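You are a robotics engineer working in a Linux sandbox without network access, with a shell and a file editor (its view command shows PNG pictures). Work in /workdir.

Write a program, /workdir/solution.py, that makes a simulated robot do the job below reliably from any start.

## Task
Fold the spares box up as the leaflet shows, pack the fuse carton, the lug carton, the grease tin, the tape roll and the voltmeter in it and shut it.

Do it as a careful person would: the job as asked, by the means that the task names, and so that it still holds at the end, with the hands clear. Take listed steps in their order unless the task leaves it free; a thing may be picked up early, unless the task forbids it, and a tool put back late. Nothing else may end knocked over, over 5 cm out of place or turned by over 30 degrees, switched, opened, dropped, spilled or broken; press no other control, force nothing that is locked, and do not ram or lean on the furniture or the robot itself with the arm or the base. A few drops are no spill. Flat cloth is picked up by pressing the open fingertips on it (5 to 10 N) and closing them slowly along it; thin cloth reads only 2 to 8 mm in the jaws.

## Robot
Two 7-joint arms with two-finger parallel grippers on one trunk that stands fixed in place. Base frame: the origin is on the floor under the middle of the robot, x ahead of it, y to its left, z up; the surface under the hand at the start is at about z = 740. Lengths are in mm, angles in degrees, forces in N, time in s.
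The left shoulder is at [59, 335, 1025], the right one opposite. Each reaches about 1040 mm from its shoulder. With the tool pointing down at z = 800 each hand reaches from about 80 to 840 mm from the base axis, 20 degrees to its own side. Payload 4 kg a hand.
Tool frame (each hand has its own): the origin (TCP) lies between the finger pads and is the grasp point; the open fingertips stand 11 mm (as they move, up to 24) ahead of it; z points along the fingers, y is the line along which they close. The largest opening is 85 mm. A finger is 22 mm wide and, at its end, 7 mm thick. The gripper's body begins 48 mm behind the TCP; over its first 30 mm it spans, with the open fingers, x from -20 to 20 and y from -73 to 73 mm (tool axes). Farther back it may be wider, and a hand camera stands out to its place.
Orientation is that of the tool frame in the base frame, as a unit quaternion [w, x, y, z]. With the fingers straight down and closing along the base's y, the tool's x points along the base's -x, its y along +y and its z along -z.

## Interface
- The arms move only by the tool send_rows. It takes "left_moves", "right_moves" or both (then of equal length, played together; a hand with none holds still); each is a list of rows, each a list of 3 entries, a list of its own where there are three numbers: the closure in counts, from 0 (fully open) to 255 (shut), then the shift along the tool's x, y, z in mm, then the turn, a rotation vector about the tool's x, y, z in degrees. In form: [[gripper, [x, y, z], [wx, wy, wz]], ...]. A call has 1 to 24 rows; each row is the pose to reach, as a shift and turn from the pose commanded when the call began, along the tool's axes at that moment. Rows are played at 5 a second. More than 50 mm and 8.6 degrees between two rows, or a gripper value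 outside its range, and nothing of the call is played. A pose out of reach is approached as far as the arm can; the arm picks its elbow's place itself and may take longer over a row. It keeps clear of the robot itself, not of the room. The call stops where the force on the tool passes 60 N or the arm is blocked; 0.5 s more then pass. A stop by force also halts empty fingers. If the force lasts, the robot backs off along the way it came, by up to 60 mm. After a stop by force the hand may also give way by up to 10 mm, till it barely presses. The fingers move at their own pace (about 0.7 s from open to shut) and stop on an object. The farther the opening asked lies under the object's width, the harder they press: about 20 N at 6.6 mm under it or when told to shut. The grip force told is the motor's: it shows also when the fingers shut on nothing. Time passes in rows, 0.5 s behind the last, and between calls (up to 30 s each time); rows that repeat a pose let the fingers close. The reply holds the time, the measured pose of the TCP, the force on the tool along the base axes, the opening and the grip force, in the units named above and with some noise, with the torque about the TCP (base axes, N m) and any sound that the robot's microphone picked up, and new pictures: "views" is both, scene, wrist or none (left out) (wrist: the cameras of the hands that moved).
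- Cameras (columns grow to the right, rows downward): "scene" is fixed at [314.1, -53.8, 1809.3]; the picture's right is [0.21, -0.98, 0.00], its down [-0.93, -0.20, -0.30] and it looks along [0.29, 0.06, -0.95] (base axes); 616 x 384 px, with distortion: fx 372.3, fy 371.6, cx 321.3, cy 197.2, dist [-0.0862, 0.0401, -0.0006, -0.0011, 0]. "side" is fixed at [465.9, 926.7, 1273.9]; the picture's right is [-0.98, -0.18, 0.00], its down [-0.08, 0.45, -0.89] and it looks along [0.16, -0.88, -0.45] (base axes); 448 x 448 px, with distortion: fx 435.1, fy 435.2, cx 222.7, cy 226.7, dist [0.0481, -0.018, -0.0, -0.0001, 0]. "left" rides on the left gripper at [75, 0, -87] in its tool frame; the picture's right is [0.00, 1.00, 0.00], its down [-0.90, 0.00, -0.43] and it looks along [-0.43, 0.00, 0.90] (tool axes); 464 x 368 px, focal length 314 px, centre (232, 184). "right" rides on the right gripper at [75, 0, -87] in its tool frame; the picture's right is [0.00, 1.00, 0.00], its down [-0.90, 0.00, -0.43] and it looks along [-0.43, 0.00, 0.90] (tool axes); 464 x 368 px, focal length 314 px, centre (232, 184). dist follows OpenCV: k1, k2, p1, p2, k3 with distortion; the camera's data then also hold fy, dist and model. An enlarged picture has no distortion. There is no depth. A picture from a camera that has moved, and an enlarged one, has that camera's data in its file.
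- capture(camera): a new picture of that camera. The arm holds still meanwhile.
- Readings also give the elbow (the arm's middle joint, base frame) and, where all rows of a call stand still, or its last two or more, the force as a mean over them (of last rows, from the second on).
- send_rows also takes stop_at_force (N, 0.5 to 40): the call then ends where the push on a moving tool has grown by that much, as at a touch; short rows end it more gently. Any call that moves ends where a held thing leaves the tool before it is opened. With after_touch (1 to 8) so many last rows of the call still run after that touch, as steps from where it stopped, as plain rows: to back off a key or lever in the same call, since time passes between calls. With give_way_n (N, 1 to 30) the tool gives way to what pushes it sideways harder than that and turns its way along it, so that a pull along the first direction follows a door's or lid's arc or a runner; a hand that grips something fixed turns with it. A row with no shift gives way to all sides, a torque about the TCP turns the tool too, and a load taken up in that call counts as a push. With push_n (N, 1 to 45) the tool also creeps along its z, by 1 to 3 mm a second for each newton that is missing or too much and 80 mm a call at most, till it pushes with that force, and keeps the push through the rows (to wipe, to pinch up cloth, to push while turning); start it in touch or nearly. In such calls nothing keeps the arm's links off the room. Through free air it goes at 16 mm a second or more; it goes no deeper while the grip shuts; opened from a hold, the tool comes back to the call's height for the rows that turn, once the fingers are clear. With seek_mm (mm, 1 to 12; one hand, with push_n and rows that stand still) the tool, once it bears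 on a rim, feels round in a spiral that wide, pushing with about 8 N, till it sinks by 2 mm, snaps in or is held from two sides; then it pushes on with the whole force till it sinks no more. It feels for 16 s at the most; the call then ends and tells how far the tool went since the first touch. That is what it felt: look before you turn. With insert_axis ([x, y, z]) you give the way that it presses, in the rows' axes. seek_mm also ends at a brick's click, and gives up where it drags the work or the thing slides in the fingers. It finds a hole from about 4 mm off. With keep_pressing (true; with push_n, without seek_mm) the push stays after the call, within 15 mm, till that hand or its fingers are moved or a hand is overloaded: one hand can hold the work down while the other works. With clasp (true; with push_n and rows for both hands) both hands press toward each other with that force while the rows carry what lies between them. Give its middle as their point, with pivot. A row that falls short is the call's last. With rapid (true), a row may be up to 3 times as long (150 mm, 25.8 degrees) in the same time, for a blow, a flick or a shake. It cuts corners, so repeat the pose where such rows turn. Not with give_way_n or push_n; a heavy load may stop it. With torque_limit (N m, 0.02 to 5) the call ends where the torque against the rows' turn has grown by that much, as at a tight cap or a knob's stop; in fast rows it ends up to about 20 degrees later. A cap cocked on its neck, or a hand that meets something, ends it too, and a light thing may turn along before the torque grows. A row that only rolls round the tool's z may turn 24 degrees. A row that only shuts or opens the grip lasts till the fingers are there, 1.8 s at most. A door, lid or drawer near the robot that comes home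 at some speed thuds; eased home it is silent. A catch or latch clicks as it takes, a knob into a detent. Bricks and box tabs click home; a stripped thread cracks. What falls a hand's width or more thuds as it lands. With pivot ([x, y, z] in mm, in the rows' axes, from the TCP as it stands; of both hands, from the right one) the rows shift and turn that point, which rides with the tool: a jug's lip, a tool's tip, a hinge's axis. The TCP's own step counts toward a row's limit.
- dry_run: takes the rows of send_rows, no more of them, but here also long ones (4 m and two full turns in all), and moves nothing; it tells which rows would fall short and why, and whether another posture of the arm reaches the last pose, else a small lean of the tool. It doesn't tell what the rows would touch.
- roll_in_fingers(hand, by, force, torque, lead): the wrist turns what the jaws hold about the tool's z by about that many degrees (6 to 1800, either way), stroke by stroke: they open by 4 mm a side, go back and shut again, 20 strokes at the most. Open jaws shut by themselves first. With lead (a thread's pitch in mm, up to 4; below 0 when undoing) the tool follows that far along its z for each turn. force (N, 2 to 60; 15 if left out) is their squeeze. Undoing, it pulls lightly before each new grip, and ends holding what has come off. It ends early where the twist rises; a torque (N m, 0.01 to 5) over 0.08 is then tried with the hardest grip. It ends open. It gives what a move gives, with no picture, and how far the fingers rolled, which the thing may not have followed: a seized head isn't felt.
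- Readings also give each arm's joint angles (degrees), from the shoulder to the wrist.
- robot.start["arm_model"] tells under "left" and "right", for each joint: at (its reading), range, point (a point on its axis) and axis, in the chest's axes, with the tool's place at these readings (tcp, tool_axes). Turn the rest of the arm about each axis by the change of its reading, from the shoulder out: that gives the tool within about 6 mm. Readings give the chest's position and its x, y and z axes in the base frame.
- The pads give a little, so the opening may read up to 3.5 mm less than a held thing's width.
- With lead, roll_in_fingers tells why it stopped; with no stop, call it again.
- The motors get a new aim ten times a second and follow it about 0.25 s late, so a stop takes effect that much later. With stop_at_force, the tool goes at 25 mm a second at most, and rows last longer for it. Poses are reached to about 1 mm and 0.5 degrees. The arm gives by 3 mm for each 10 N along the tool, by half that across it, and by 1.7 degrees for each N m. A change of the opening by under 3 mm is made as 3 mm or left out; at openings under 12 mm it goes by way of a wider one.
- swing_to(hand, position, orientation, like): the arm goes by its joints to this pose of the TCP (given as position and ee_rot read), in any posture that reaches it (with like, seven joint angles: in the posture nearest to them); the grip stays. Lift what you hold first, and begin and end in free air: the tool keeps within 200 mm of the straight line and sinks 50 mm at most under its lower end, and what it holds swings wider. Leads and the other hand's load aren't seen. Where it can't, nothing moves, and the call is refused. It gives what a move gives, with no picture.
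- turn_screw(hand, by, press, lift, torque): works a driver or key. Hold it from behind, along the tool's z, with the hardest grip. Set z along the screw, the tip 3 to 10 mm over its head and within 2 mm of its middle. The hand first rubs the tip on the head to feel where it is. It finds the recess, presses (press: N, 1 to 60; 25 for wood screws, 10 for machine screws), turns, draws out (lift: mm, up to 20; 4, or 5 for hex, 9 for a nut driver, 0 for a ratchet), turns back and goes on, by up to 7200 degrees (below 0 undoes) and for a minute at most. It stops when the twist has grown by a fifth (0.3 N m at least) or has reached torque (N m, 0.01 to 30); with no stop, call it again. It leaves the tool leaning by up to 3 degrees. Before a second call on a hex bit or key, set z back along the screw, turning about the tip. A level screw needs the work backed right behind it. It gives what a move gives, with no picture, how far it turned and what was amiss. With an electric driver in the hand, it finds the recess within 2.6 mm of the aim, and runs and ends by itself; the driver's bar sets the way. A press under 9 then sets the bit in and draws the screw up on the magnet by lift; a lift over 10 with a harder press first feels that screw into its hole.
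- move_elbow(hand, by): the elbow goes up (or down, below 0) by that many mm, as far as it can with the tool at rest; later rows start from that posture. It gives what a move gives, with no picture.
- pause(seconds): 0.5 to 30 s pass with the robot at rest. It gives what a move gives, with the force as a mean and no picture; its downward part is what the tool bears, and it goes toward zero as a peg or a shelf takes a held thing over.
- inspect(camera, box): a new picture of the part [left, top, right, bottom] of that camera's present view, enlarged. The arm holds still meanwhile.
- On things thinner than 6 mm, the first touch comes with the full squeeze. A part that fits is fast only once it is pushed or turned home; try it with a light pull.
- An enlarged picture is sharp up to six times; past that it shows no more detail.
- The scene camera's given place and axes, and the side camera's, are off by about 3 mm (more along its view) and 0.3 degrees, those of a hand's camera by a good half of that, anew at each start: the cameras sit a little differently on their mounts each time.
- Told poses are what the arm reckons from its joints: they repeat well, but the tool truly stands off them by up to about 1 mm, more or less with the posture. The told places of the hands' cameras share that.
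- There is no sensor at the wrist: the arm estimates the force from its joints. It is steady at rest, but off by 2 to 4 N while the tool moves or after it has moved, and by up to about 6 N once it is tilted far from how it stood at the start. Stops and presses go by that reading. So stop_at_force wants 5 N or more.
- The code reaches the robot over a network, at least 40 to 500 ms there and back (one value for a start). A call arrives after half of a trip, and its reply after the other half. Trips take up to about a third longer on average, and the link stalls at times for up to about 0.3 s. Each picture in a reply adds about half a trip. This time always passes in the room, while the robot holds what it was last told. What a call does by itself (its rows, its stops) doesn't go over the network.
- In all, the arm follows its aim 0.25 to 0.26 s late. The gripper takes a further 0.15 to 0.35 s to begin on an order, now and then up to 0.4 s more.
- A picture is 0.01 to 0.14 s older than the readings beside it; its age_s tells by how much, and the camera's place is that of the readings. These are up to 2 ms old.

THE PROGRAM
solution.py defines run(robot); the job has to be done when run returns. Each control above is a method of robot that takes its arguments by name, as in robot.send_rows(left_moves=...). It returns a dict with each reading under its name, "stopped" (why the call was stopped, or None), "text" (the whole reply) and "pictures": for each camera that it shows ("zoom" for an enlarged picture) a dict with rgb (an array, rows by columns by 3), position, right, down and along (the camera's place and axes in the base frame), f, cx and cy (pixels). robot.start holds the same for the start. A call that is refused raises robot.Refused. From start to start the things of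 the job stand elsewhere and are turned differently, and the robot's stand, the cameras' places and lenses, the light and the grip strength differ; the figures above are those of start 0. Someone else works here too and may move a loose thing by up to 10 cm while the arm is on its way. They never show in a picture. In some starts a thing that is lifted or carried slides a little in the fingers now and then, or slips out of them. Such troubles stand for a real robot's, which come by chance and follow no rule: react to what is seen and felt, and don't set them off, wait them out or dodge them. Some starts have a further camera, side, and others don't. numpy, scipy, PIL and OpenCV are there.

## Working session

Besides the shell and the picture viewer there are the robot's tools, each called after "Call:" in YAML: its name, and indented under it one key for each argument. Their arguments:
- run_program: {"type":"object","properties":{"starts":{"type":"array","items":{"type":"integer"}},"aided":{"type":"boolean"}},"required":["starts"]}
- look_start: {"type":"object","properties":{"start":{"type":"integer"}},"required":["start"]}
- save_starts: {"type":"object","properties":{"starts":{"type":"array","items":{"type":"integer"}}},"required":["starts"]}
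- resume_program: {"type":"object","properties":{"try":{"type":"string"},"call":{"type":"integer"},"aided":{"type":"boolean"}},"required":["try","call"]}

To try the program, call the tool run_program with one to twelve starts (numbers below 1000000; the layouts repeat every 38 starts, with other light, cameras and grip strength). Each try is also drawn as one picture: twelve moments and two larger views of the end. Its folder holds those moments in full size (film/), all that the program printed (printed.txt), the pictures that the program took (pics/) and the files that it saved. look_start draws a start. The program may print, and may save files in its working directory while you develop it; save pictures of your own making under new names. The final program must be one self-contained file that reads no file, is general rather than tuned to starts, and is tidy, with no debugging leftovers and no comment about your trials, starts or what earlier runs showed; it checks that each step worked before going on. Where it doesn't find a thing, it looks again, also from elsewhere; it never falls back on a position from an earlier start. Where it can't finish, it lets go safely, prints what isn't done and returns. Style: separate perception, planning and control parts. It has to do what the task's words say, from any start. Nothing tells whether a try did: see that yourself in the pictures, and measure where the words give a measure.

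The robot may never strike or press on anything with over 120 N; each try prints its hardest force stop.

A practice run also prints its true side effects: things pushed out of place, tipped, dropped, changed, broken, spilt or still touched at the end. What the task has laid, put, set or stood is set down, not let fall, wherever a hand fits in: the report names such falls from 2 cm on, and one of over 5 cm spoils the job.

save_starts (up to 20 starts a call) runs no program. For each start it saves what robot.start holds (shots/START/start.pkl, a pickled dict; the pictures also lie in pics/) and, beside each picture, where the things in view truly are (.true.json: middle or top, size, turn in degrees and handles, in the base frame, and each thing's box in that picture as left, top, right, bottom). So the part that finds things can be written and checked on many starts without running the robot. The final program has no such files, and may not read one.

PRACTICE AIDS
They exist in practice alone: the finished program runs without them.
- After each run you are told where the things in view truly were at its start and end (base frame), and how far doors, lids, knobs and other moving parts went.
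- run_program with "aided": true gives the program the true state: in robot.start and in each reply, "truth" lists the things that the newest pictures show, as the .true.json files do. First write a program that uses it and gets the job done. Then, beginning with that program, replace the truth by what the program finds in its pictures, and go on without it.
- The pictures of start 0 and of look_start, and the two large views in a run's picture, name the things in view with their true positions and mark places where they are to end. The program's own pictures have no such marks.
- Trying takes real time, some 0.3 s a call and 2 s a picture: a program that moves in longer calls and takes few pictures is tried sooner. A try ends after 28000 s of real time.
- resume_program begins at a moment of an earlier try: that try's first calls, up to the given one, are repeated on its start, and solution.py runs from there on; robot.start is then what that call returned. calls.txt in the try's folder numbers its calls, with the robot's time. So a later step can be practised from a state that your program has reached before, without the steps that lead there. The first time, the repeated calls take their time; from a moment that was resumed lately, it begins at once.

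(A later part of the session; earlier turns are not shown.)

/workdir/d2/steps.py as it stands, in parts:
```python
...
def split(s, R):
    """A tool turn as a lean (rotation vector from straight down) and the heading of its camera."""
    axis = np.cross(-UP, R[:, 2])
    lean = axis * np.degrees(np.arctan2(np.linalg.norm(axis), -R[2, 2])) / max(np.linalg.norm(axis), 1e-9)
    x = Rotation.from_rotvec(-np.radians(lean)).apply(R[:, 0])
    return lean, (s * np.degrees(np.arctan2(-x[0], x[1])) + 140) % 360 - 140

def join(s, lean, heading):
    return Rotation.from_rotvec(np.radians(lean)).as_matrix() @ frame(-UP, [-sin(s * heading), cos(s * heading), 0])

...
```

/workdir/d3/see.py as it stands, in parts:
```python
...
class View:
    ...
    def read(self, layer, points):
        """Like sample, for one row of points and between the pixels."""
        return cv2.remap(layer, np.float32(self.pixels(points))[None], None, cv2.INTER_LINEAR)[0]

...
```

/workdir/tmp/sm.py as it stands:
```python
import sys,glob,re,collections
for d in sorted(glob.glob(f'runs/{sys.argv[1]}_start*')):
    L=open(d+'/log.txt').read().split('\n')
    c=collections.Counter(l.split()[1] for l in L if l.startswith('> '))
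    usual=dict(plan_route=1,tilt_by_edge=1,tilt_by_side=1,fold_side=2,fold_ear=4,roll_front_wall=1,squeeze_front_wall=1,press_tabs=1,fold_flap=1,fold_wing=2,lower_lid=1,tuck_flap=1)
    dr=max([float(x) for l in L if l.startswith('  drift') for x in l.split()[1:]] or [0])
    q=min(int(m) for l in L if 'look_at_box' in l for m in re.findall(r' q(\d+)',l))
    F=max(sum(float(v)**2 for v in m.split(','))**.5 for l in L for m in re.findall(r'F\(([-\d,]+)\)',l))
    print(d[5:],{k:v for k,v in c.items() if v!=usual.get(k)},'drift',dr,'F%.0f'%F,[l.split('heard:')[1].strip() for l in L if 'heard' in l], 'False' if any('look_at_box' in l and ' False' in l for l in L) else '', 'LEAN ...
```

```bash
cd /workdir; wc -l d3/*.py; cat d3/see.py
```

```text
  114 d3/ctrl.py
   27 d3/dbg.py
   48 d3/dbg2.py
  272 d3/fold.py
   89 d3/geom.py
  387 d3/job.py
    3 d3/mk.py
   76 d3/mock.py
  107 d3/model.py
  155 d3/plan.py
   84 d3/poses.py
    9 d3/r1.py
    9 d3/res.py
  381 d3/see.py
   30 d3/trueeyes.py
 1791 total


# ======================================================================== perception

# The left finger's outline in its hand's picture, shut and fully open.
FINGER = {0: [(234, 203), (210, 203), (192, 226), (184, 280), (118, 280), (-10, 352), (-10, 380), (234, 380)],
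          85: [(128, 222), (94, 222), (66, 246), (34, 282), (-10, 300), (-10, 352), (-10, 380), (106, 380)]}
# The shut pads and fingers in their camera's frame, as outlines at one distance.
SHUT_FINGERS = [symmetric([(5.5, 11.8), (6.5, 30)]), symmetric([(10.4, 16.8), (13, 19.3), (15, 30)])]
FINGER_DISTANCE = 125


def ramp(value, doubtful, sure):
    """Evidence that is 0 at the doubtful value and 1 from the sure one on, and falls to -1 the other way."""
    return np.clip((value - doubtful) / (sure - doubtful), -1, 1)


def disc(size):
    return cv2.getStructuringElement(cv2.MORPH_ELLIPSE, (size, size))


class View:
    """A picture with its camera, and for each kind of thing the evidence of each pixel, from -1 to 1."""

    def __init__(self, picture, opening=None, mount=(0, 0, 0), hidden=()):
        rgb, self.f = picture['rgb'], picture['f']
        self.centre = vec(picture['cx'], picture['cy']) - 0.5
        self.camera = Pose(picture['position'], np.column_stack([picture[k] for k in ('right', 'down', 'along')]))
        self.camera.p = self.camera.at(mount)
        if 'dist' in picture:
            given, wanted = (np.array([[self.f, 0, self.centre[0]], [0, fy, self.centre[1]], [0, 0, 1]])
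                             for fy in (picture['fy'], self.f))
            rgb = cv2.undistort(rgb, given, vec(*picture['dist']), None, wanted)
        self.shape = rgb.shape[:2]
        self.clear = 1 - self.silhouette(hidden)
        if opening is not None:
            finger = FINGER[0] + np.subtract(FINGER[85], FINGER[0]) * np.clip(opening / 85, 0, 1)
            for outline in (finger, finger * (-1, 1) + (rgb.shape[1], 0)):
                cv2.fillPoly(self.clear, [np.int32(outline)], 0)
        warm, green, light = self.colours(rgb)
        self.tones = np.dstack([light, np.hypot(warm, green)])
        brown = (abs(green - 0.03) < 0.15) * (warm > -0.3)
        tint = warm + 0.16 * np.clip(light / 0.35, -1, 0)       # card in shade is warmer than a brown floor
        card = ramp(tint, 0.19, 0.29) * brown
        self.evidence = {kind: np.float32(evidence * self.clear) for kind, evidence in {
            'card': card,
            'card edge': cv2.dilate(0.3 * card + 0.7 * self.contrast(tint.clip(0, 0.4) * brown), disc(3)),
            'fuse carton': np.minimum(ramp(green, 0.17, 0.24), ramp(warm, 0.35, 0.5)),
            'lug carton': np.minimum(ramp(warm, -0.3, -0.45), ramp(green, 0.15, 0.05)),
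            'grease tin': np.minimum(ramp(green, 0.2, 0.3), ramp(warm, 0.2, 0.1)),
            'tape roll': np.minimum(ramp(green, -0.25, -0.35), ramp(warm, 0.35, 0.5))}.items()}

    def colours(self, rgb):
        """Colours are judged against the grey table, which takes out the light and the camera's cast."""
        r, g, b = cv2.split(np.log(cv2.GaussianBlur(np.float32(rgb), (0, 0), 0.8) + 8))
        warm, green, light = r - b, g - (r + b) / 2, (r + g + b) / 3
        grey = (self.clear > 0) & (abs(warm) < 0.22) & (abs(green) < 0.12) & (light > 4)
        return [tone - (np.median(tone[grey]) if grey.sum() > 200 else usual)
                for tone, usual in ((warm, 0), (green, 0), (light, 4.6))]

    def contrast(self, tone):
        """Evidence that a pixel's tone lies above that of its surroundings."""
        around, weight = (cv2.GaussianBlur(np.float32(layer * self.clear), (0, 0), 7) for layer in (tone, 1))
        return ramp(tone - around / (weight + 0.001), 0, 0.08)

    def pixels(self, points):
        local = (points - self.camera.p) @ self.camera.R
        return self.centre + self.f * local[..., :2] / np.maximum(local[..., 2:], 20)

    def on_plane(self, pixels, height):
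        """The points that the pixels show on a level plane at that height over the table."""
        rays = np.column_stack([(pixels - self.centre) / self.f, np.ones(len(pixels))]) @ self.camera.R.T
        return self.camera.p + rays * (TABLE + height - self.camera.p[2]) / np.minimum(rays[:, 2:], -0.05)

    def sample(self, evidence, points):
        column, row = np.moveaxis(np.rint(self.pixels(points)).astype(int) + 1, -1, 0)
        framed = np.pad(evidence, 1)
        return framed[row.clip(0, framed.shape[0] - 1), column.clip(0, framed.shape[1] - 1)]

    def read(self, layer, points):
        """Like sample, for one row of points and between the pixels."""
        return cv2.remap(layer, np.float32(self.pixels(points))[None], None, cv2.INTER_LINEAR)[0]

    def silhouette(self, solids):
        """The pixels that convex solids cover; each is given by its corners."""
        mask = np.zeros(self.shape, np.uint8)
        for corners in solids:
            cv2.fillConvexPoly(mask, cv2.convexHull(np.int32(self.pixels(corners) * 16)), 1, shift=4)
        return mask


def covered(sights, solids):
    """The evidence within the solids' silhouettes; a sight is a view with one of its maps of evidence."""
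    return sum(cv2.sumElems(cv2.copyTo(evidence, view.silhouette(solids)))[0] for view, evidence in sights)


def agreement(sights, solids):
    """How well the evidence bears out both sides of the solids' outline, from -1 to 1."""
    total, count = 0, 60
    for view, evidence in sights:
        mask = view.silhouette(solids)
        band = (cv2.morphologyEx(mask, cv2.MORPH_GRADIENT, disc(11)) * view.clear) > 0
        total, count = total + (evidence * (2.0 * mask - 1))[band].sum(), count + band.sum()
    return total / count


def climb(score, values, units, first=8):
    """Pattern search for the values with the highest score."""
    values, step = np.array(values, float), first
    best = score(values)
    while step > 0.2:
        before = values
        for move in np.diag(units) * step:
            for trial in (values + move, values - move):
                result = score(trial)
                if result > best:
                    values, best = trial, result
                    break
        if values is before:
            step /= 2
        elif (result := score(2 * values - before)) > best:
            values, best = 2 * values - before, result
    return values


def search(sights, points, weights, xs, ys, yaws):
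    """For each yaw, the best score and spot on a grid for a pattern of weighted points."""
    places = np.array([(x, y, TABLE) for x in xs for y in ys])
    results = []
    for yaw in yaws:
        world = places[:, None] + points @ rotation(UP * yaw).T
        scores = sum(view.sample(evidence, world) for view, evidence in sights) @ weights
        results.append((scores.max(), Spot(*places[scores.argmax(), :2], yaw)))
    return sorted(results, reverse=True)


def pattern(outlines, step, margin):
    """Points of a plane in and round the outlines, with weights that add up to 1 within and to -1 without."""
    corners = np.concatenate(outlines, dtype=float)
    grid = np.array(list(itertools.product(*(np.arange(low - margin, high + margin, step)
                                             for low, high in zip(corners.min(axis=0), corners.max(axis=0))))))
    depth = np.array([max(cv2.pointPolygonTest(np.float32(outline), tuple(point), True) for outline in outlines)
                      for point in grid])
    within, without = depth >= 0, (depth < 0) & (depth > -margin)
    return grid[within | without], (within / within.sum() - without / without.sum())[within | without]


def prism(outline, *heights):
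    return np.array([(x, y, z) for z in heights for x, y in outline])


HAND = prism([(x, y) for x in (-40, 95) for y in (-70, 70)], -200, 24)
SLABS = {name: prism(panel.outline, 0, CARD) for name, panel in PANELS.items()}


def box_solids(spot, angles):
    frame = on_table(*spot)
    return [(frame * pose).at(SLABS[name]) for name, pose in folded(angles).items()]


def mount_error(view):
    """How far a hand's camera stands off its told place, in its own axes, by its shut fingers against the card."""
    evidence = -view.evidence['card']
    evidence[240:] = 0

    def score(shift):
        fingers = [view.camera.at(prism(outline - shift, FINGER_DISTANCE)) for outline in SHUT_FINGERS]
        return covered([(view, evidence)], fingers)
    shift = climb(score, [0, 0], [0.5, 0.5], 4)
    return vec(*shift, 0) * (np.abs(shift).max() < 5)


def fit_box(views, spot, angles, free=()):
    """The box's spot and the angles of the free creases, sought near the given ones, and how well they fit."""
    areas, edges = ([(view, view.evidence[kind]) for view in views] for kind in ('card', 'card edge'))
    expected = np.array([angles.get(name, 0) for name in free], float)

    def state(values):
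        return Spot(*values[:3]), {**angles, **dict(zip(free, values[3:]))}

    def score(values, sights=areas):
        if np.any(np.abs(values[3:] - 40) > 65):
            return -np.inf
        return covered(sights, box_solids(*state(values))) - 5 * np.abs(values[3:] - expected).sum()
    units = [1, 1, 0.4] + [1] * len(free)
    values = climb(score, [*spot, *expected], units)
    for k in list(range(3, len(values))) * 2:
        values = max([values] + [np.r_[values[:k], angle, values[k + 1:]] for angle in range(-15, 106, 15)], key=score)
    values = climb(lambda values: score(values, edges), climb(score, values, units, 4), units, 2)
    return *state(values), agreement(areas, box_solids(*state(values)))


def find_blank(views, close_views):
    """The flat blank, wherever it lies and however it is turned."""
    points, weights = pattern([panel.outline for panel in PANELS.values()], 32, 40)
    sights = [(view, cv2.blur(view.evidence['card'], (9, 9))) for view in views]
    found = search(sights, prism(points, 0), weights, range(250, 900, 25), range(-450, 451, 25), range(0, 360, 10))
    best = found[0][1]
    reverse = next(spot for _, spot in found if abs(wrap(spot.yaw - best.yaw)) > 135)
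    spot = max((fit_box(views, spot, {}) for spot in (best, reverse)), key=lambda fit: fit[2])[0]
    spot, _, quality = fit_box(close_views, spot, {})
    return spot if quality > 0.35 else None


def find_box(views, spot, angles, free):
    """The partly folded box anywhere round a spot."""
    frame = on_table(0, 0, 0).inverse()
    outlines = [cv2.convexHull(np.float32(frame.at(solid)[:, :2]))[:, 0] for solid in box_solids(Spot(0, 0, 0), angles)]
    points, weights = pattern(outlines, 20, 30)
    sights = [(view, cv2.blur(view.evidence['card'], (9, 9))) for view in views]
    near = np.arange(-150, 151, 15)
    _, spot = search(sights, prism(points, 15), weights, spot.x + near, spot.y + near, spot.yaw + near / 3)[0]
    return fit_box(views, spot, angles, free)


def find_stand(views, box_parts):
    """The leaflet's stand, by the drawings on its sheet."""
    flat, weights = pattern(DRAWINGS, 12, 16)
    points = np.column_stack([flat[:, 0], -sin(SHEET_LEAN) * flat[:, 1], cos(SHEET_LEAN) * flat[:, 1]])
    sights = [(view, cv2.blur(view.evidence['card'] * (1 - view.silhouette(box_parts)), (3, 3))) for view in views]
    _, spot = search(sights, points, weights, range(520, 950, 16), range(-700, 500, 16), range(45, 136, 9))[0]
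    near = np.arange(-24, 25, 4)
    score, spot = search(sights, points, weights, spot.x + near, spot.y + near, spot.yaw + near / 2)[0]
    return spot if score > 0.8 else None


def spare_outline(name, inset=0):
    spare = SPARES[name]
    if spare.round:
        return np.array([(spare.length / 2 - inset) * vec(cos(a), sin(a)) for a in range(0, 360, 15)])
    return np.array(strip(spare.length / 2 - inset, inset - spare.width / 2, spare.width / 2 - inset))


def spare_solid(name, spot, floor):
    """What shows in a spare's colour: its body, but of the tin only the label."""
    label, height = name == 'grease tin', SPARES[name].height
    return on_table(*spot).at(prism(spare_outline(name, 2 * label), floor + label * height, floor + height))


def patches(view, mask, height, mode=cv2.RETR_EXTERNAL):
    """The outlines in a mask, each with its spot, length and width if it lies at that height."""
    for contour in cv2.findContours(np.uint8(mask), mode, cv2.CHAIN_APPROX_NONE)[0]:
        if len(contour) >= 20:
            (x, y), sizes, turn = cv2.minAreaRect(np.float32(view.on_plane(contour[:, 0], height)[:, :2]))
            yield contour, Spot(x, y, turn + 90 * (sizes[1] > sizes[0])), max(sizes), min(sizes)


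def fits_by_colour(view, name, floor):
    """Fits of a spare's shape to the patches of its colour that have about its size."""
    spare, evidence = SPARES[name], view.evidence[name]
    mask = cv2.morphologyEx(np.uint8(evidence > 0), cv2.MORPH_CLOSE, np.ones((3, 3), np.uint8))
    for contour, spot, length, width in patches(view, mask, floor + 0.7 * spare.height):
        if 0.35 < length * width / (spare.length * spare.width) < 2.6:
            core = cv2.erode(cv2.fillConvexPoly(0 * mask, cv2.convexHull(contour), 1), np.ones((3, 3), np.uint8))
            sights = [(view, np.where(core, np.float32(1), evidence))]
            spot = Spot(*climb(lambda values: covered(sights, [spare_solid(name, values, floor)]),
                               spot, [1, 1, 0 if spare.round else 2], 2))
            yield agreement(sights, [spare_solid(name, spot, floor)]), spot


def fits_by_face(view, floor):
    """Fits of the voltmeter's face to the pale patches that have about the size of its display."""
    height = floor + SPARES['voltmeter'].height
    x, y = (grid.ravel() for grid in np.mgrid[-26:26.1:1.3, -16.5:16.6:1.1])
    shades = sum(shade * (1 + ramp(np.minimum(half - abs(x), np.minimum(y - low, high - y)), 0, 1.5))
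                 for half, low, high, shade in VOLTMETER_FACE)
    points = np.column_stack([x, y, np.full_like(x, height)])

    def likeness(spot):
        light, colour = view.read(view.tones, on_table(*spot).at(points)).T
        contrast = np.mean((light - light.mean()) * (shades - shades.mean())) / shades.std()
        return contrast / np.sqrt(light.var() + 0.01) - np.mean(np.maximum(colour - 0.3, 0))
    spots = []
    for level in np.arange(-0.9, 0.5, 0.15):
        for _, spot, length, width in patches(view, (view.tones[..., 0] > level) & view.clear, height, cv2.RETR_LIST):
            if 34 < length < 56 and 12 < width < 32:
                spots += [Spot(*on_table(*spot).at([0, -3 * side, 0])[:2], spot.yaw + 90 - 90 * side)
                          for side in (-1, 1)]
    for spot in sorted(spots, key=likeness)[-2:]:
        spot = Spot(*climb(likeness, spot, [1, 1, 2], 2))
        yield likeness(spot) - 0.15, spot


def fits_by_underside(view, name, floor):
    """Fits of a spare's underside to the plain, colourless patches that have about its size."""
    spare, corners = SPARES[name], spare_outline(name, 0.5)
    height = floor + spare.height
    rim = np.concatenate([corners + t * (np.roll(corners, 1, axis=0) - corners)
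                          for t in np.arange(0, 1, len(corners) / 48)])
    slope = sum(np.hypot(*np.gradient(tone)) for tone in cv2.split(view.tones))
    edges = np.float32(slope / (slope + 0.04) * view.clear)

    def likeness(spot):
        outer, inner = (on_table(*spot).at(prism(scale * rim, height)) for scale in (1, 0.6))
        light, colour = view.read(view.tones, inner).mean(axis=0)
        return (1.4 * (view.read(edges, outer).mean() - view.read(edges, inner).mean())
                - 2 * max(0, colour - 0.2) - max(0, abs(light - UNDERSIDES[name]) - 0.4))
    spots = [spot for level in (0.25, 0.35, 0.5, 0.65)
             for _, spot, length, width in patches(view, (edges < level) & view.clear, height, cv2.RETR_LIST)
             if 0.65 < length / spare.length < 1.35 and 0.6 < width / spare.width < 1.5]
    for spot in sorted(spots, key=likeness)[-4:]:
        spot = Spot(*climb(likeness, spot, [1, 1, 0 if spare.round else 2], 2))
        yield likeness(spot), spot


def within(box, spot, margin=0):
    """Whether a spot lies over the box's base, at least that far from its creases."""
    x, y, _ = on_table(*box).inverse().at([spot.x, spot.y, TABLE])
    return abs(x) < SIDE - margin and abs(y) < END - margin


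class Eyes:
    """What is known of the things on the table, kept up to date from the cameras."""

    def __init__(self, arms):
        self.arms, self.mounts = arms, {s: np.zeros(3) for s in NAME}
        self.box, self.angles, self.spares, self.stand = None, {}, {}, None
        self.fallen = set()     # the spares that may lie any way up

    def view(self, s, picture=None):
        return View(picture or self.arms.picture(NAME[s]), self.arms.opening(s), self.mounts[s])

    def floor(self, spot):
        """The height at which a spare stands at that spot."""
        return CARD if self.box and within(self.box, spot) else 0

    def plausible(self, spot):
        """Whether a spare could lie at that spot: on the table, and not in the leaflet's drawings."""
        return 170 < spot.x < 950 and abs(spot.y) < 650 and from_stand(self.stand, vec(spot.x, spot.y, TABLE)) > 0

    def find_spare(self, view, name, floor=0):
        """How sure the view is of a spare that stands at that height, from 0 to 1, and its spot."""
        fits = list(fits_by_face(view, floor) if name == 'voltmeter' else fits_by_colour(view, name, floor))
        if name in self.fallen and name in UNDERSIDES:
            fits += fits_by_underside(view, name, floor)
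        return max(((quality * (0.6 + 0.4 * view.sample(view.clear, spare_solid(name, spot, floor)).mean()), spot)
                    for quality, spot in fits if self.plausible(spot)), default=(0, Spot(0, 0, 0)))

    def survey(self, pictures=None):
        """Look over the whole table for the stand, the spares and, while it is flat, the blank."""
        pictures = pictures or {camera: self.arms.picture(camera) for camera in ('left', 'right', 'scene')}
        close = [self.view(s, pictures[NAME[s]]) for s in NAME]
        views = close + [View(pictures['scene'], hidden=[self.arms.measured(s).at(HAND) for s in NAME])]
        if not self.angles:
            self.box = find_blank(views, close)
        if self.box and not self.stand:
            self.stand = find_stand(views, box_solids(self.box, self.angles))
        for name in SPARES:
            sightings = [(quality + 0.1 * (view in close), spot) for view in views
                         for quality, spot in [self.find_spare(view, name)] if quality > 0.55]
            if sightings:
                self.spares[name] = max(sightings)[1]

    def calibrate(self):
        """Correct the places of the hands' cameras; the shut fingers have to show against the flat blank."""
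        self.mounts = {s: mount_error(View(self.arms.picture(NAME[s]))) for s in NAME}

    def look_at_box(self, *guesses):
        """Measure the box's spot and the creases that the guesses name; tells whether it is seen well."""
        views = [self.view(s) for s in NAME]
        for seek in (fit_box, find_box):
            fits = [seek(views, self.box, {**self.angles, **guess}, list(guess)) for guess in guesses]
            spot, angles, quality = max(fits, key=lambda fit: fit[2])
            if quality > 0.42:
                self.box, self.angles = spot, angles
                return True
        return False

    def look_at_spare(self, s, name, floor):
        """The spot of a spare as one hand sees it from close by; what isn't seen is forgotten."""
        quality, spot = self.find_spare(self.view(s), name, floor)
        self.spares.pop(name, None)
        if quality > 0.3:
            self.spares[name] = spot
        return self.spares.get(name)

    def look_into_box(self):
        """The spares that lie in the box."""
        views = [self.view(s) for s in NAME]
        sightings = {name: max(self.find_spare(view, name, CARD) for view in views) for name in SPARES}
        return [name for name, (quality, spot) in sightings.items() if quality > 0.3 and within(self.box, spot, 15)]
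```

```bash
cd /workdir; cat tmp/show.py; echo ------; cat tmp/f1.py; echo -----; cat d3/dbg2.py; python tmp/show.py 62:94:13
```

```text
import sys,pickle,cv2,numpy as np,glob
def sheet(ims,W=1400):
    rows,cur=[],[]
    for i in ims:
        if cur and sum(a.shape[1] for a in cur)+i.shape[1]>W: rows.append(cur); cur=[]
        cur.append(i)
    rows.append(cur); out=[]
    for r in rows:
        H=max(a.shape[0] for a in r); out.append(np.hstack([np.pad(a,((0,H-a.shape[0]),(0,0),(0,0))) for a in r]))
    w=max(r.shape[1] for r in out)
    return np.vstack([np.pad(r,((0,0),(0,w-r.shape[1]),(0,0))) for r in out])
if __name__=='__main__':
    ims=[]
    for a in sys.argv[1:]:
        run,st,n,*c=a.split(':')
        d=pickle.load(open(f'/workdir/runs/{int(run):03d}_start{st}/look{int(n):02d}.pkl','rb'))
        for k,p in d['pictures'].items():
            if (k[0] in c[0]) if c else k!='scene':
                im=np.ascontiguousarray(p['rgb'][:,:,::-1]); cv2.putText(im,f'{st}:{n} {k}',(4,16),0,0.5,(0,255,255),1); ims.append(im)
    cv2.imwrite('/workdir/tmp/a.png',sheet(ims))
------
import sys, pickle, glob, time
src = ''.join(open('/workdir/d3/' + a + '.py').read() for a in 'geom model see poses plan'.split())
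exec(src)

def spare_outline(name, grow=0):
    spare = SPARES[name]
    if spare.round:
        return np.array([(spare.length / 2 + grow) * vec(cos(a), sin(a)) for a in range(0, 360, 15)])
    return np.array(strip(spare.length / 2 + grow, -spare.width / 2 - grow, spare.width / 2 + grow))

def fits_by_outline(view, name, floor):
    spare = SPARES[name]
    height = floor + spare.height
    slope = sum(np.hypot(*np.gradient(tone)) for tone in cv2.split(view.tones))
    edges = np.float32(slope / (slope + 0.04) * view.clear)
    corners = spare_outline(name, -0.5)
    rim = np.concatenate([corners + t * (np.roll(corners, 1, axis=0) - corners) for t in np.arange(0, 1, len(corners) / 48)])
    def likeness(spot):
        def sample(layer, scale):
            pixels = np.float32(view.pixels(on_table(*spot).at(prism(scale * rim, height))))
            return cv2.remap(layer, pixels[None], None, cv2.INTER_LINEAR).mean()
        return 2 * (sample(edges, 1) - sample(edges, 0.6)) - max(0, sample(view.tones[..., 1], 0.6) - 0.3)
    spots = [spot for level in (0.25, 0.35, 0.5, 0.65)
             for _, spot, length, width in patches(view, (edges < level) & view.clear, height, cv2.RETR_LIST)
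             if 0.65 < length / spare.length < 1.35 and 0.6 < width / spare.width < 1.5]
    for spot in sorted(spots, key=likeness)[-3:]:
        spot = Spot(*climb(likeness, spot, [1, 1, 0 if spare.round else 2], 2))
        yield likeness(spot), spot

def views(d):
    for k, p in d['pictures'].items():
        if k == 'scene':
            yield k, p, dict(hidden=[Pose(h[0], h[1]).at(HAND) for h in d['hands'].values()])
        else:
            s = LEFT if k == 'left' else RIGHT
            yield k, p, dict(opening=d['hands'][s][2], mount=d['mounts'][s])

def test(path, name, paint=False):
    d = pickle.load(open(path, 'rb')); t = d['truth'].get(name)
    if not t: return
    floor = t['foot_top_z'][0] - TABLE; true = Spot(*t['centre'][:2], t['yaw'])
    for k, p, kw in views(d):
        v = View(p, **kw)
        c = v.pixels(vec(*t['centre'])); seen = 0 < c[0] < v.shape[1] and 0 < c[1] < v.shape[0] and v.clear[int(c[1]), int(c[0])]
        if paint and seen:
            if k == 'scene': continue
            p = dict(p); rgb = p['rgb'].copy()
            top = on_table(*true).at(prism(strip(27, -16.5, 16.5), floor + 20))
            m = v.silhouette([top]) > 0; m &= v.clear > 0
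            if m.sum() < 10: continue
            body = np.percentile(rgb[m], 15, axis=0)
            rgb[m] = np.clip(body + np.random.normal(0, 1.5, (m.sum(), 3)), 0, 255); p['rgb'] = rgb; v = View(p, **kw)
        t0 = time.time(); fits = sorted(fits_by_outline(v, name, floor), reverse=True)
        good = [(q, s) for q, s in fits if apart(s, true) < 15]; bad = [(q, s) for q, s in fits if apart(s, true) >= 15 and 170 < s.x < 950]
        yield k, seen, good[:1], bad[:1], true, time.time() - t0, d['kind']

if __name__ == '__main__':
    for path in [f'/workdir/runs/054_start78/look{n}.pkl' for n in range(38, 45)] + sorted(glob.glob('/workdir/runs/055_start78/look*.pkl')):
        for k, seen, good, bad, true, dt, kind in test(path, 'grease tin'):
            print(path[-22:], k, 'seen' if seen else '----', [f'q{q:.2f} e({s.x-true.x:.1f},{s.y-true.y:.1f})' for q, s in good], [f'BAD q{q:.2f} ({s.x:.0f},{s.y:.0f})' for q, s in bad], f'{dt:.2f}')
-----

# ---- development logging
def _tr():
    T = D['truth']; t = T.get('spares box')
    return T, (t and Spot(*t['centre'][:2], t['yaw']))
_short = lambda k: ''.join(w[0] for w in k.split())
_pic = Arms.picture
def _keep(arms, camera):
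    p = _pic(arms, camera); D.setdefault('pics', {})[camera] = p; return p
Arms.picture = _keep
def _wrap_eyes(name):
    f = getattr(Eyes, name)
    def g(e, *a):
        prior = dict(box=e.box and tuple(e.box), angles=dict(e.angles), spares={k: tuple(v) for k, v in e.spares.items()})
        D['pics'] = {}; t0 = time.process_time(); D['q'] = []; r = f(e, *a); T, tb = _tr(); A = e.arms; D['looks'] += 1
        args = a if name != 'survey' else ()
        pickle.dump(dict(kind=name, args=args, pictures=D['pics'], truth=dict(T), prior=prior, call=D['n'], mounts=e.mounts, hands={s: (A.measured(s).p, A.measured(s).R, A.opening(s)) for s in NAME}), open(f"look{D['looks']:02d}.pkl", 'wb'))
        out = [f"look{D['looks']} #{D['n']} {A.reply['time_s']:.0f}s/{time.time() - D['t0']:.0f} {name}"]
        def err(p, k):
            t = T.get(k); return f"({p.x:.0f},{p.y:.0f},{p.yaw:.0f})" + (f"e({p.x - t['centre'][0]:.0f},{p.y - t['centre'][1]:.0f},{wrap(p.yaw - t['yaw'], 180) * (k not in SPARES or not SPARES[k].round):.0f})" if t else '')
        if name in ('survey', 'look_at_box'): out.append('B' + (err(e.box, 'spares box') if e.box else '-'))
        if name == 'survey': out += [k[0] + err(p, k) for k, p in e.spares.items()] + ['S' + str(e.stand and np.round(e.stand))]
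        if name == 'look_at_box': out += [r, 'q%d' % (100 * D['q'][-1])] + [f"{_short(k)}={e.angles.get(k, -99):.0f}" + (f"/{T['spares box ' + k]['now']:.0f}" if 'spares box ' + k in T else '') for k in a[0]]
        if name == 'look_at_spare': out += [NAME[a[0]], a[1], a[2], r and err(r, a[1]), 'q%d' % (100 * D['q'][-1]), 'op', A.opening(a[0])]
        if name == 'look_into_box': out += [r, ' '.join('%d' % (100 * q) for q in D['q'])]
        if name == 'calibrate': out += [e.mounts]
        note(*out, f'clicks={A.clicks}' if name == 'look_at_box' else '', f'[{time.process_time() - t0:.1f}]'); return r
    setattr(Eyes, name, g)
for _n in ('survey', 'calibrate', 'look_at_box', 'look_at_spare', 'look_into_box'): _wrap_eyes(_n)
def _tap(name, pick=None):
    f = globals()[name]
    def g(*a, **k):
        if pick is None: note('>', name, *[x for x in a if isinstance(x, (int, float, str, Spot))])
        r = f(*a, **k)
        if pick is not None: D['q'].append(r[pick])
        elif r is not None: note('  =', r)
        return r
    globals()[name] = g
_tap('fit_box', 2)
_fs = Eyes.find_spare
def _fs2(e, *a):
    r = _fs(e, *a); D['q'].append(r[0]); return r
Eyes.find_spare = _fs2
for _n in 'plan_route plan_grasp parking slide_blank withdraw tilt_by_edge tilt_by_side fold_side fold_ear roll_front_wall squeeze_front_wall press_tabs fold_flap fold_wing lower_lid tuck_flap'.split(): _tap(_n)
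_dd = Arms.drop_drift
def _dd2(arms):
    note('  drift', *[np.linalg.norm(arms.measured(s).p - arms.aim[s].p) for s in NAME]); _dd(arms)
Arms.drop_drift = _dd2
```

View /workdir/tmp/a.png

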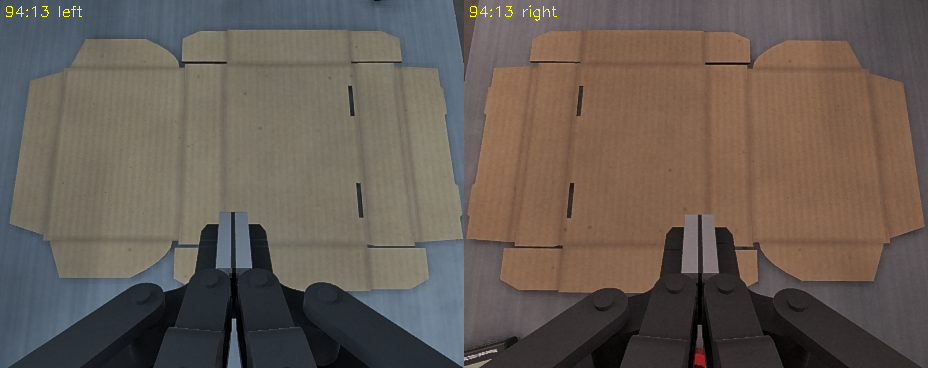

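```bash
cd /workdir; cat > tmp/w1.py <<'E'
import sys, pickle, glob
src = ''.join(open('/workdir/d3/' + a + '.py').read() for a in 'geom model see poses plan'.split())
exec(src)
def raw(p):
    r, g, b = cv2.split(np.log(cv2.GaussianBlur(np.float32(p['rgb']), (0, 0), 0.8) + 8))
    return r - b, g - (r + b) / 2, (r + g + b) / 3
for n in (1,2,3,11,13):
    d = pickle.load(open(f'/workdir/runs/062_start94/look{n:02d}.pkl', 'rb'))
    for k, p in d['pictures'].items():
        w, g, l = raw(p)
        grey = (abs(w) < 0.22) & (abs(g) < 0.12) & (l > 4)
        print(n, k, grey.sum(), [round(float(np.median(t[grey])), 2) for t in (w, g, l)], np.histogram(w[l > 4], np.arange(-0.6, 0.81, 0.1))[0] // 1000)
E
python tmp/w1.py; python tmp/sm.py 062 | cut -c1-400; python tmp/post.py 062 | tail -30
```

```text
2 left 66128 [0.16, 0.04, 4.73] [ 0  0  1 85  9 10  0 38  0  2  0  0  0  0]
2 right 109237 [0.06, -0.05, 4.51] [ 0  0  0  0  0  0 97 11 11  0 21  9  0  0]
2 scene 176918 [0.12, -0.03, 4.66] [ 0  0  0  0  0  0 82 76 39  1 10  0  0  0]
3 left 46172 [-0.12, 0.01, 4.5] [  0   0   1 108  15  14   0   5   0   1   0   0   0   0]
3 right 116821 [0.06, -0.05, 4.56] [  0   0   0   0   0   0 113   9  13   0   0   0   0   0]
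3 scene 171269 [0.12, -0.03, 4.64] [ 0  0  0  0  0  1 83 74 38  2 10  0  0  0]
11 left 41622 [-0.17, 0.01, 4.58] [  0   0   1 117  15  14   0   0   0   1   0   0   0   0]
11 right 107275 [0.06, -0.05, 4.55] [  0   0   0   0   0   0 103  10  13   0   7   1   0   0]
11 scene 171202 [0.12, -0.03, 4.64] [ 0  0  0  0  0  1 83 74 38  2 10  0  0  0]
13 left 100858 [0.17, 0.04, 4.8] [ 0  0  3 46  1  1  1 92  0  0  0  0  0  0]
13 right 52629 [0.06, -0.05, 4.54] [ 0  0  0  0  0  0 45  6  1  1 60 33  0  0]
062_start82 {'slide_blank': 1, 'plan_grasp': 6} drift 0.9 F30 ['click, click']    
062_start86 {'slide_blank': 1, 'plan_grasp': 5} drift 1.0 F28 ['click, click']    
062_start87 {'parking': 2, 'plan_grasp': 7, 'slide_blank': 1} drift 1.1 F31 ['click, click']    
062_start88 {'parking': 1, 'plan_grasp': 6, 'slide_blank': 1} drift 1.3 F32 ['click, click']    
062_start89 {'parking': 2, 'plan_grasp': 8, 'slide_blank': 2} drift 1.0 F29 ['click, click']    
062_start91 {'parking': 2, 'plan_grasp': 7, 'slide_blank': 1} drift 1.2 F31 ['click, click']    
062_start92 {'parking': 1, 'plan_grasp': 6, 'slide_blank': 1} drift 0.8 F28 ['click, click']    
062_start93 {'parking': 1, 'plan_grasp': 6, 'slide_blank': 1} drift 1.1 F32 ['click, click'] False   
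062_start94 {'parking': 1, 'plan_grasp': 1, 'slide_blank': 1, 'withdraw': 1} drift 1.1 F7 [] False   
062_start95 {'parking': 3, 'plan_grasp': 9, 'slide_blank': 1} drift 1.5 F29 ['click, click']    SLIP
062_start96 {'parking': 1, 'plan_grasp': 6, 'slide_blank': 1} drift 1.2 F29 ['click, click']    
062_start97 {'parking': 3, 'plan_grasp': 8, 'slide_blank': 1} drift 1.2 F30 ['click, click']    SLIP
begin               before j3 L  29..29   R  26..26   | L j3  -90..103  j5  -40..27   j6   84..97   j7   56..121  | R j3  -93..46   j5  -40..30   j6   83..97   j7   54..121  | mast L357 R356 low L1316 R1307
slide_blank         before j3 L  -8..7    R  -5..7    | L j3  -24..13   j5  -47..24   j6   27..97   j7   45..122  | R j3  -18..22   j5  -43..4    j6   23..97   j7   33..120  | mast L349 R329 low L1143 R1255
tilt_by_edge        before j3 L -24..2    R -18..2    | L j3  -39..-2   j5  -70..-29  j6   18..60   j7   92..149  | R j3  -11..29   j5  -46..0    j6   12..72   j7   63..121  | mast L407 R302 low L1227 R1329
tilt_by_side        before j3 L -24..-2   R -11..9    | L j3  -40..16   j5  -72..-16  j6   40..54   j7   26..87   | R j3  -21..9    j5  -64..-36  j6   36..73   j7  111..156  | mast L352 R437 low L1308 R1266
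fold_side1          before j3 L -40..-34  R -11..9    | L j3    0..26   j5  -75..-49  j6   38..50   j7    8..53   | R j3  -28..-4   j5  -73..-58  j6   26..45   j7  143..154  | mast L308 R519 low L1305 R1258
fold_side2          before j3 L   0..18   R -28..-4   | L j3  -47..-31  j5  -30..-16  j6   10..48   j7   83..105  | R j3  -44..24   j5  -63..-12  j6   39..60   j7   29..98   | mast L488 R381 low L1196 R1301
fold_ear1           before j3 L -40..-31  R -44..-40  | L j3   19..27   j5  -29..-23  j6   31..49   j7  -24..-7   | R j3  -44..-42  j5  -16..-11  j6   15..21   j7   98..105  | mast L212 R601 low L1290 R1234
fold_ear2           before j3 L  21..27   R -44..-42  | L j3  -65..28   j5  -27..15   j6   45..66   j7  -21..64   | R j3  -44..-40  j5  -16..-11  j6   15..59   j7   92..105  | mast L301 R549 low L1215 R1234
fold_ear3           before j3 L -65..-60  R -44..-40  | L j3  -50..-48  j5   16..23   j6   13..14   j7   54..60   | R j3   15..32   j5  -37..-20  j6   24..40   j7   -7..25   | mast L555 R250 low L1201 R1324
fold_ear4           before j3 L -50..-48  R  17..31   | L j3  -83..-48  j5   10..43   j6   13..54   j7   36..63   | R j3  -83..34   j5  -35..33   j6   44..62   j7   -3..88   | mast L555 R321 low L1201 R1217
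roll_front_wall     before j3 L -83..-75  R -83..-80  | L j3  -36..-29  j5   16..23   j6   76..82   j7  -44..-39  | R j3  -52..-16  j5   36..74   j6   30..65   j7  -51..32   | mast L479 R191 low L1172 R1264
squeeze_front_wall  before j3 L -36..-29  R -37..-27  | L j3  -36..-29  j5   16..23   j6   76..82   j7  -43..-38  | R j3  -49..-45  j5   45..52   j6   25..32   j7   10..24   | mast L479 R502 low L1172 R1269
press_tabs          before j3 L -36..-29  R -49..-45  | L j3  -83..-29  j5   16..43   j6   49..82   j7  -43..49   | R j3  -82..-55  j5   26..46   j6   33..63   j7   18..65   | mast L479 R527 low L1172 R1223
fold_flap           before j3 L -83..-75  R -82..-78  | L j3  -74..4    j5   15..100  j6   34..64   j7  -68..63   | R j3  -74..9    j5  -50..26   j6   25..85   j7  -94..74   | mast L163 R377 low L1216 R1176
fold_wing1          before j3 L -74..-60  R -74..-63  | L j3  -70..-25  j5   17..67   j6   -7..59   j7   12..61   | R j3  -76..-54  j5    5..42   j6   20..66   j7   48..83   | mast L529 R623 low L1211 R1127
fold_wing2          before j3 L -70..-62  R -76..-55  | L j3  -70..-47  j5   17..41   j6   18..60   j7   38..62   | R j3  -72..-41  j5    4..67   j6   -0..66   j7   27..85   | mast L555 R617 low L1136 R1163
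pack                before j3 L -74..51   R -77..-48  | L j3  -84..51   j5  -46..58   j6    6..78   j7  -89..95   | R j3  -83..61   j5  -55..71   j6   20..78   j7  -26..95   | mast L232 R266 low L1194 R1186
lower_lid           before j3 L -84..-74  R -83..-80  | L j3    1..22   j5   48..66   j6   24..48   j7 -131..-116 | R j3  -82..-76  j5   28..37   j6   38..74   j7   59..89   | mast L104 R654 low L1306 R1009
tuck_flap           before j3 L   1..17   R -80..-76  | L j3  -92..-38  j5   33..84   j6   52..88   j7  -32..42   | R j3  -93..-36  j5    4..39   j6   36..72   j7  -24..73   | mast L345 R547 low L1206 R1114
park                before j3 L  -9..8    R  -5..24   | L j3  -52..29   j5  -29..8    j6   18..97   j7  -27..120  | R j3  -74..51   j5  -47..29   j6   12..97   j7  -24..120  | mast L285 R260 low L1241 R1271
withdraw            before j3 L  -4..-4   R  -7..-7   | L j3   -4..-4   j5  -40..-38  j6   64..68   j7   99..100  | R j3   -7..-7   j5  -37..-36  j6   68..73   j7  105..106  | mast L442 R474 low L1362 R1364
```

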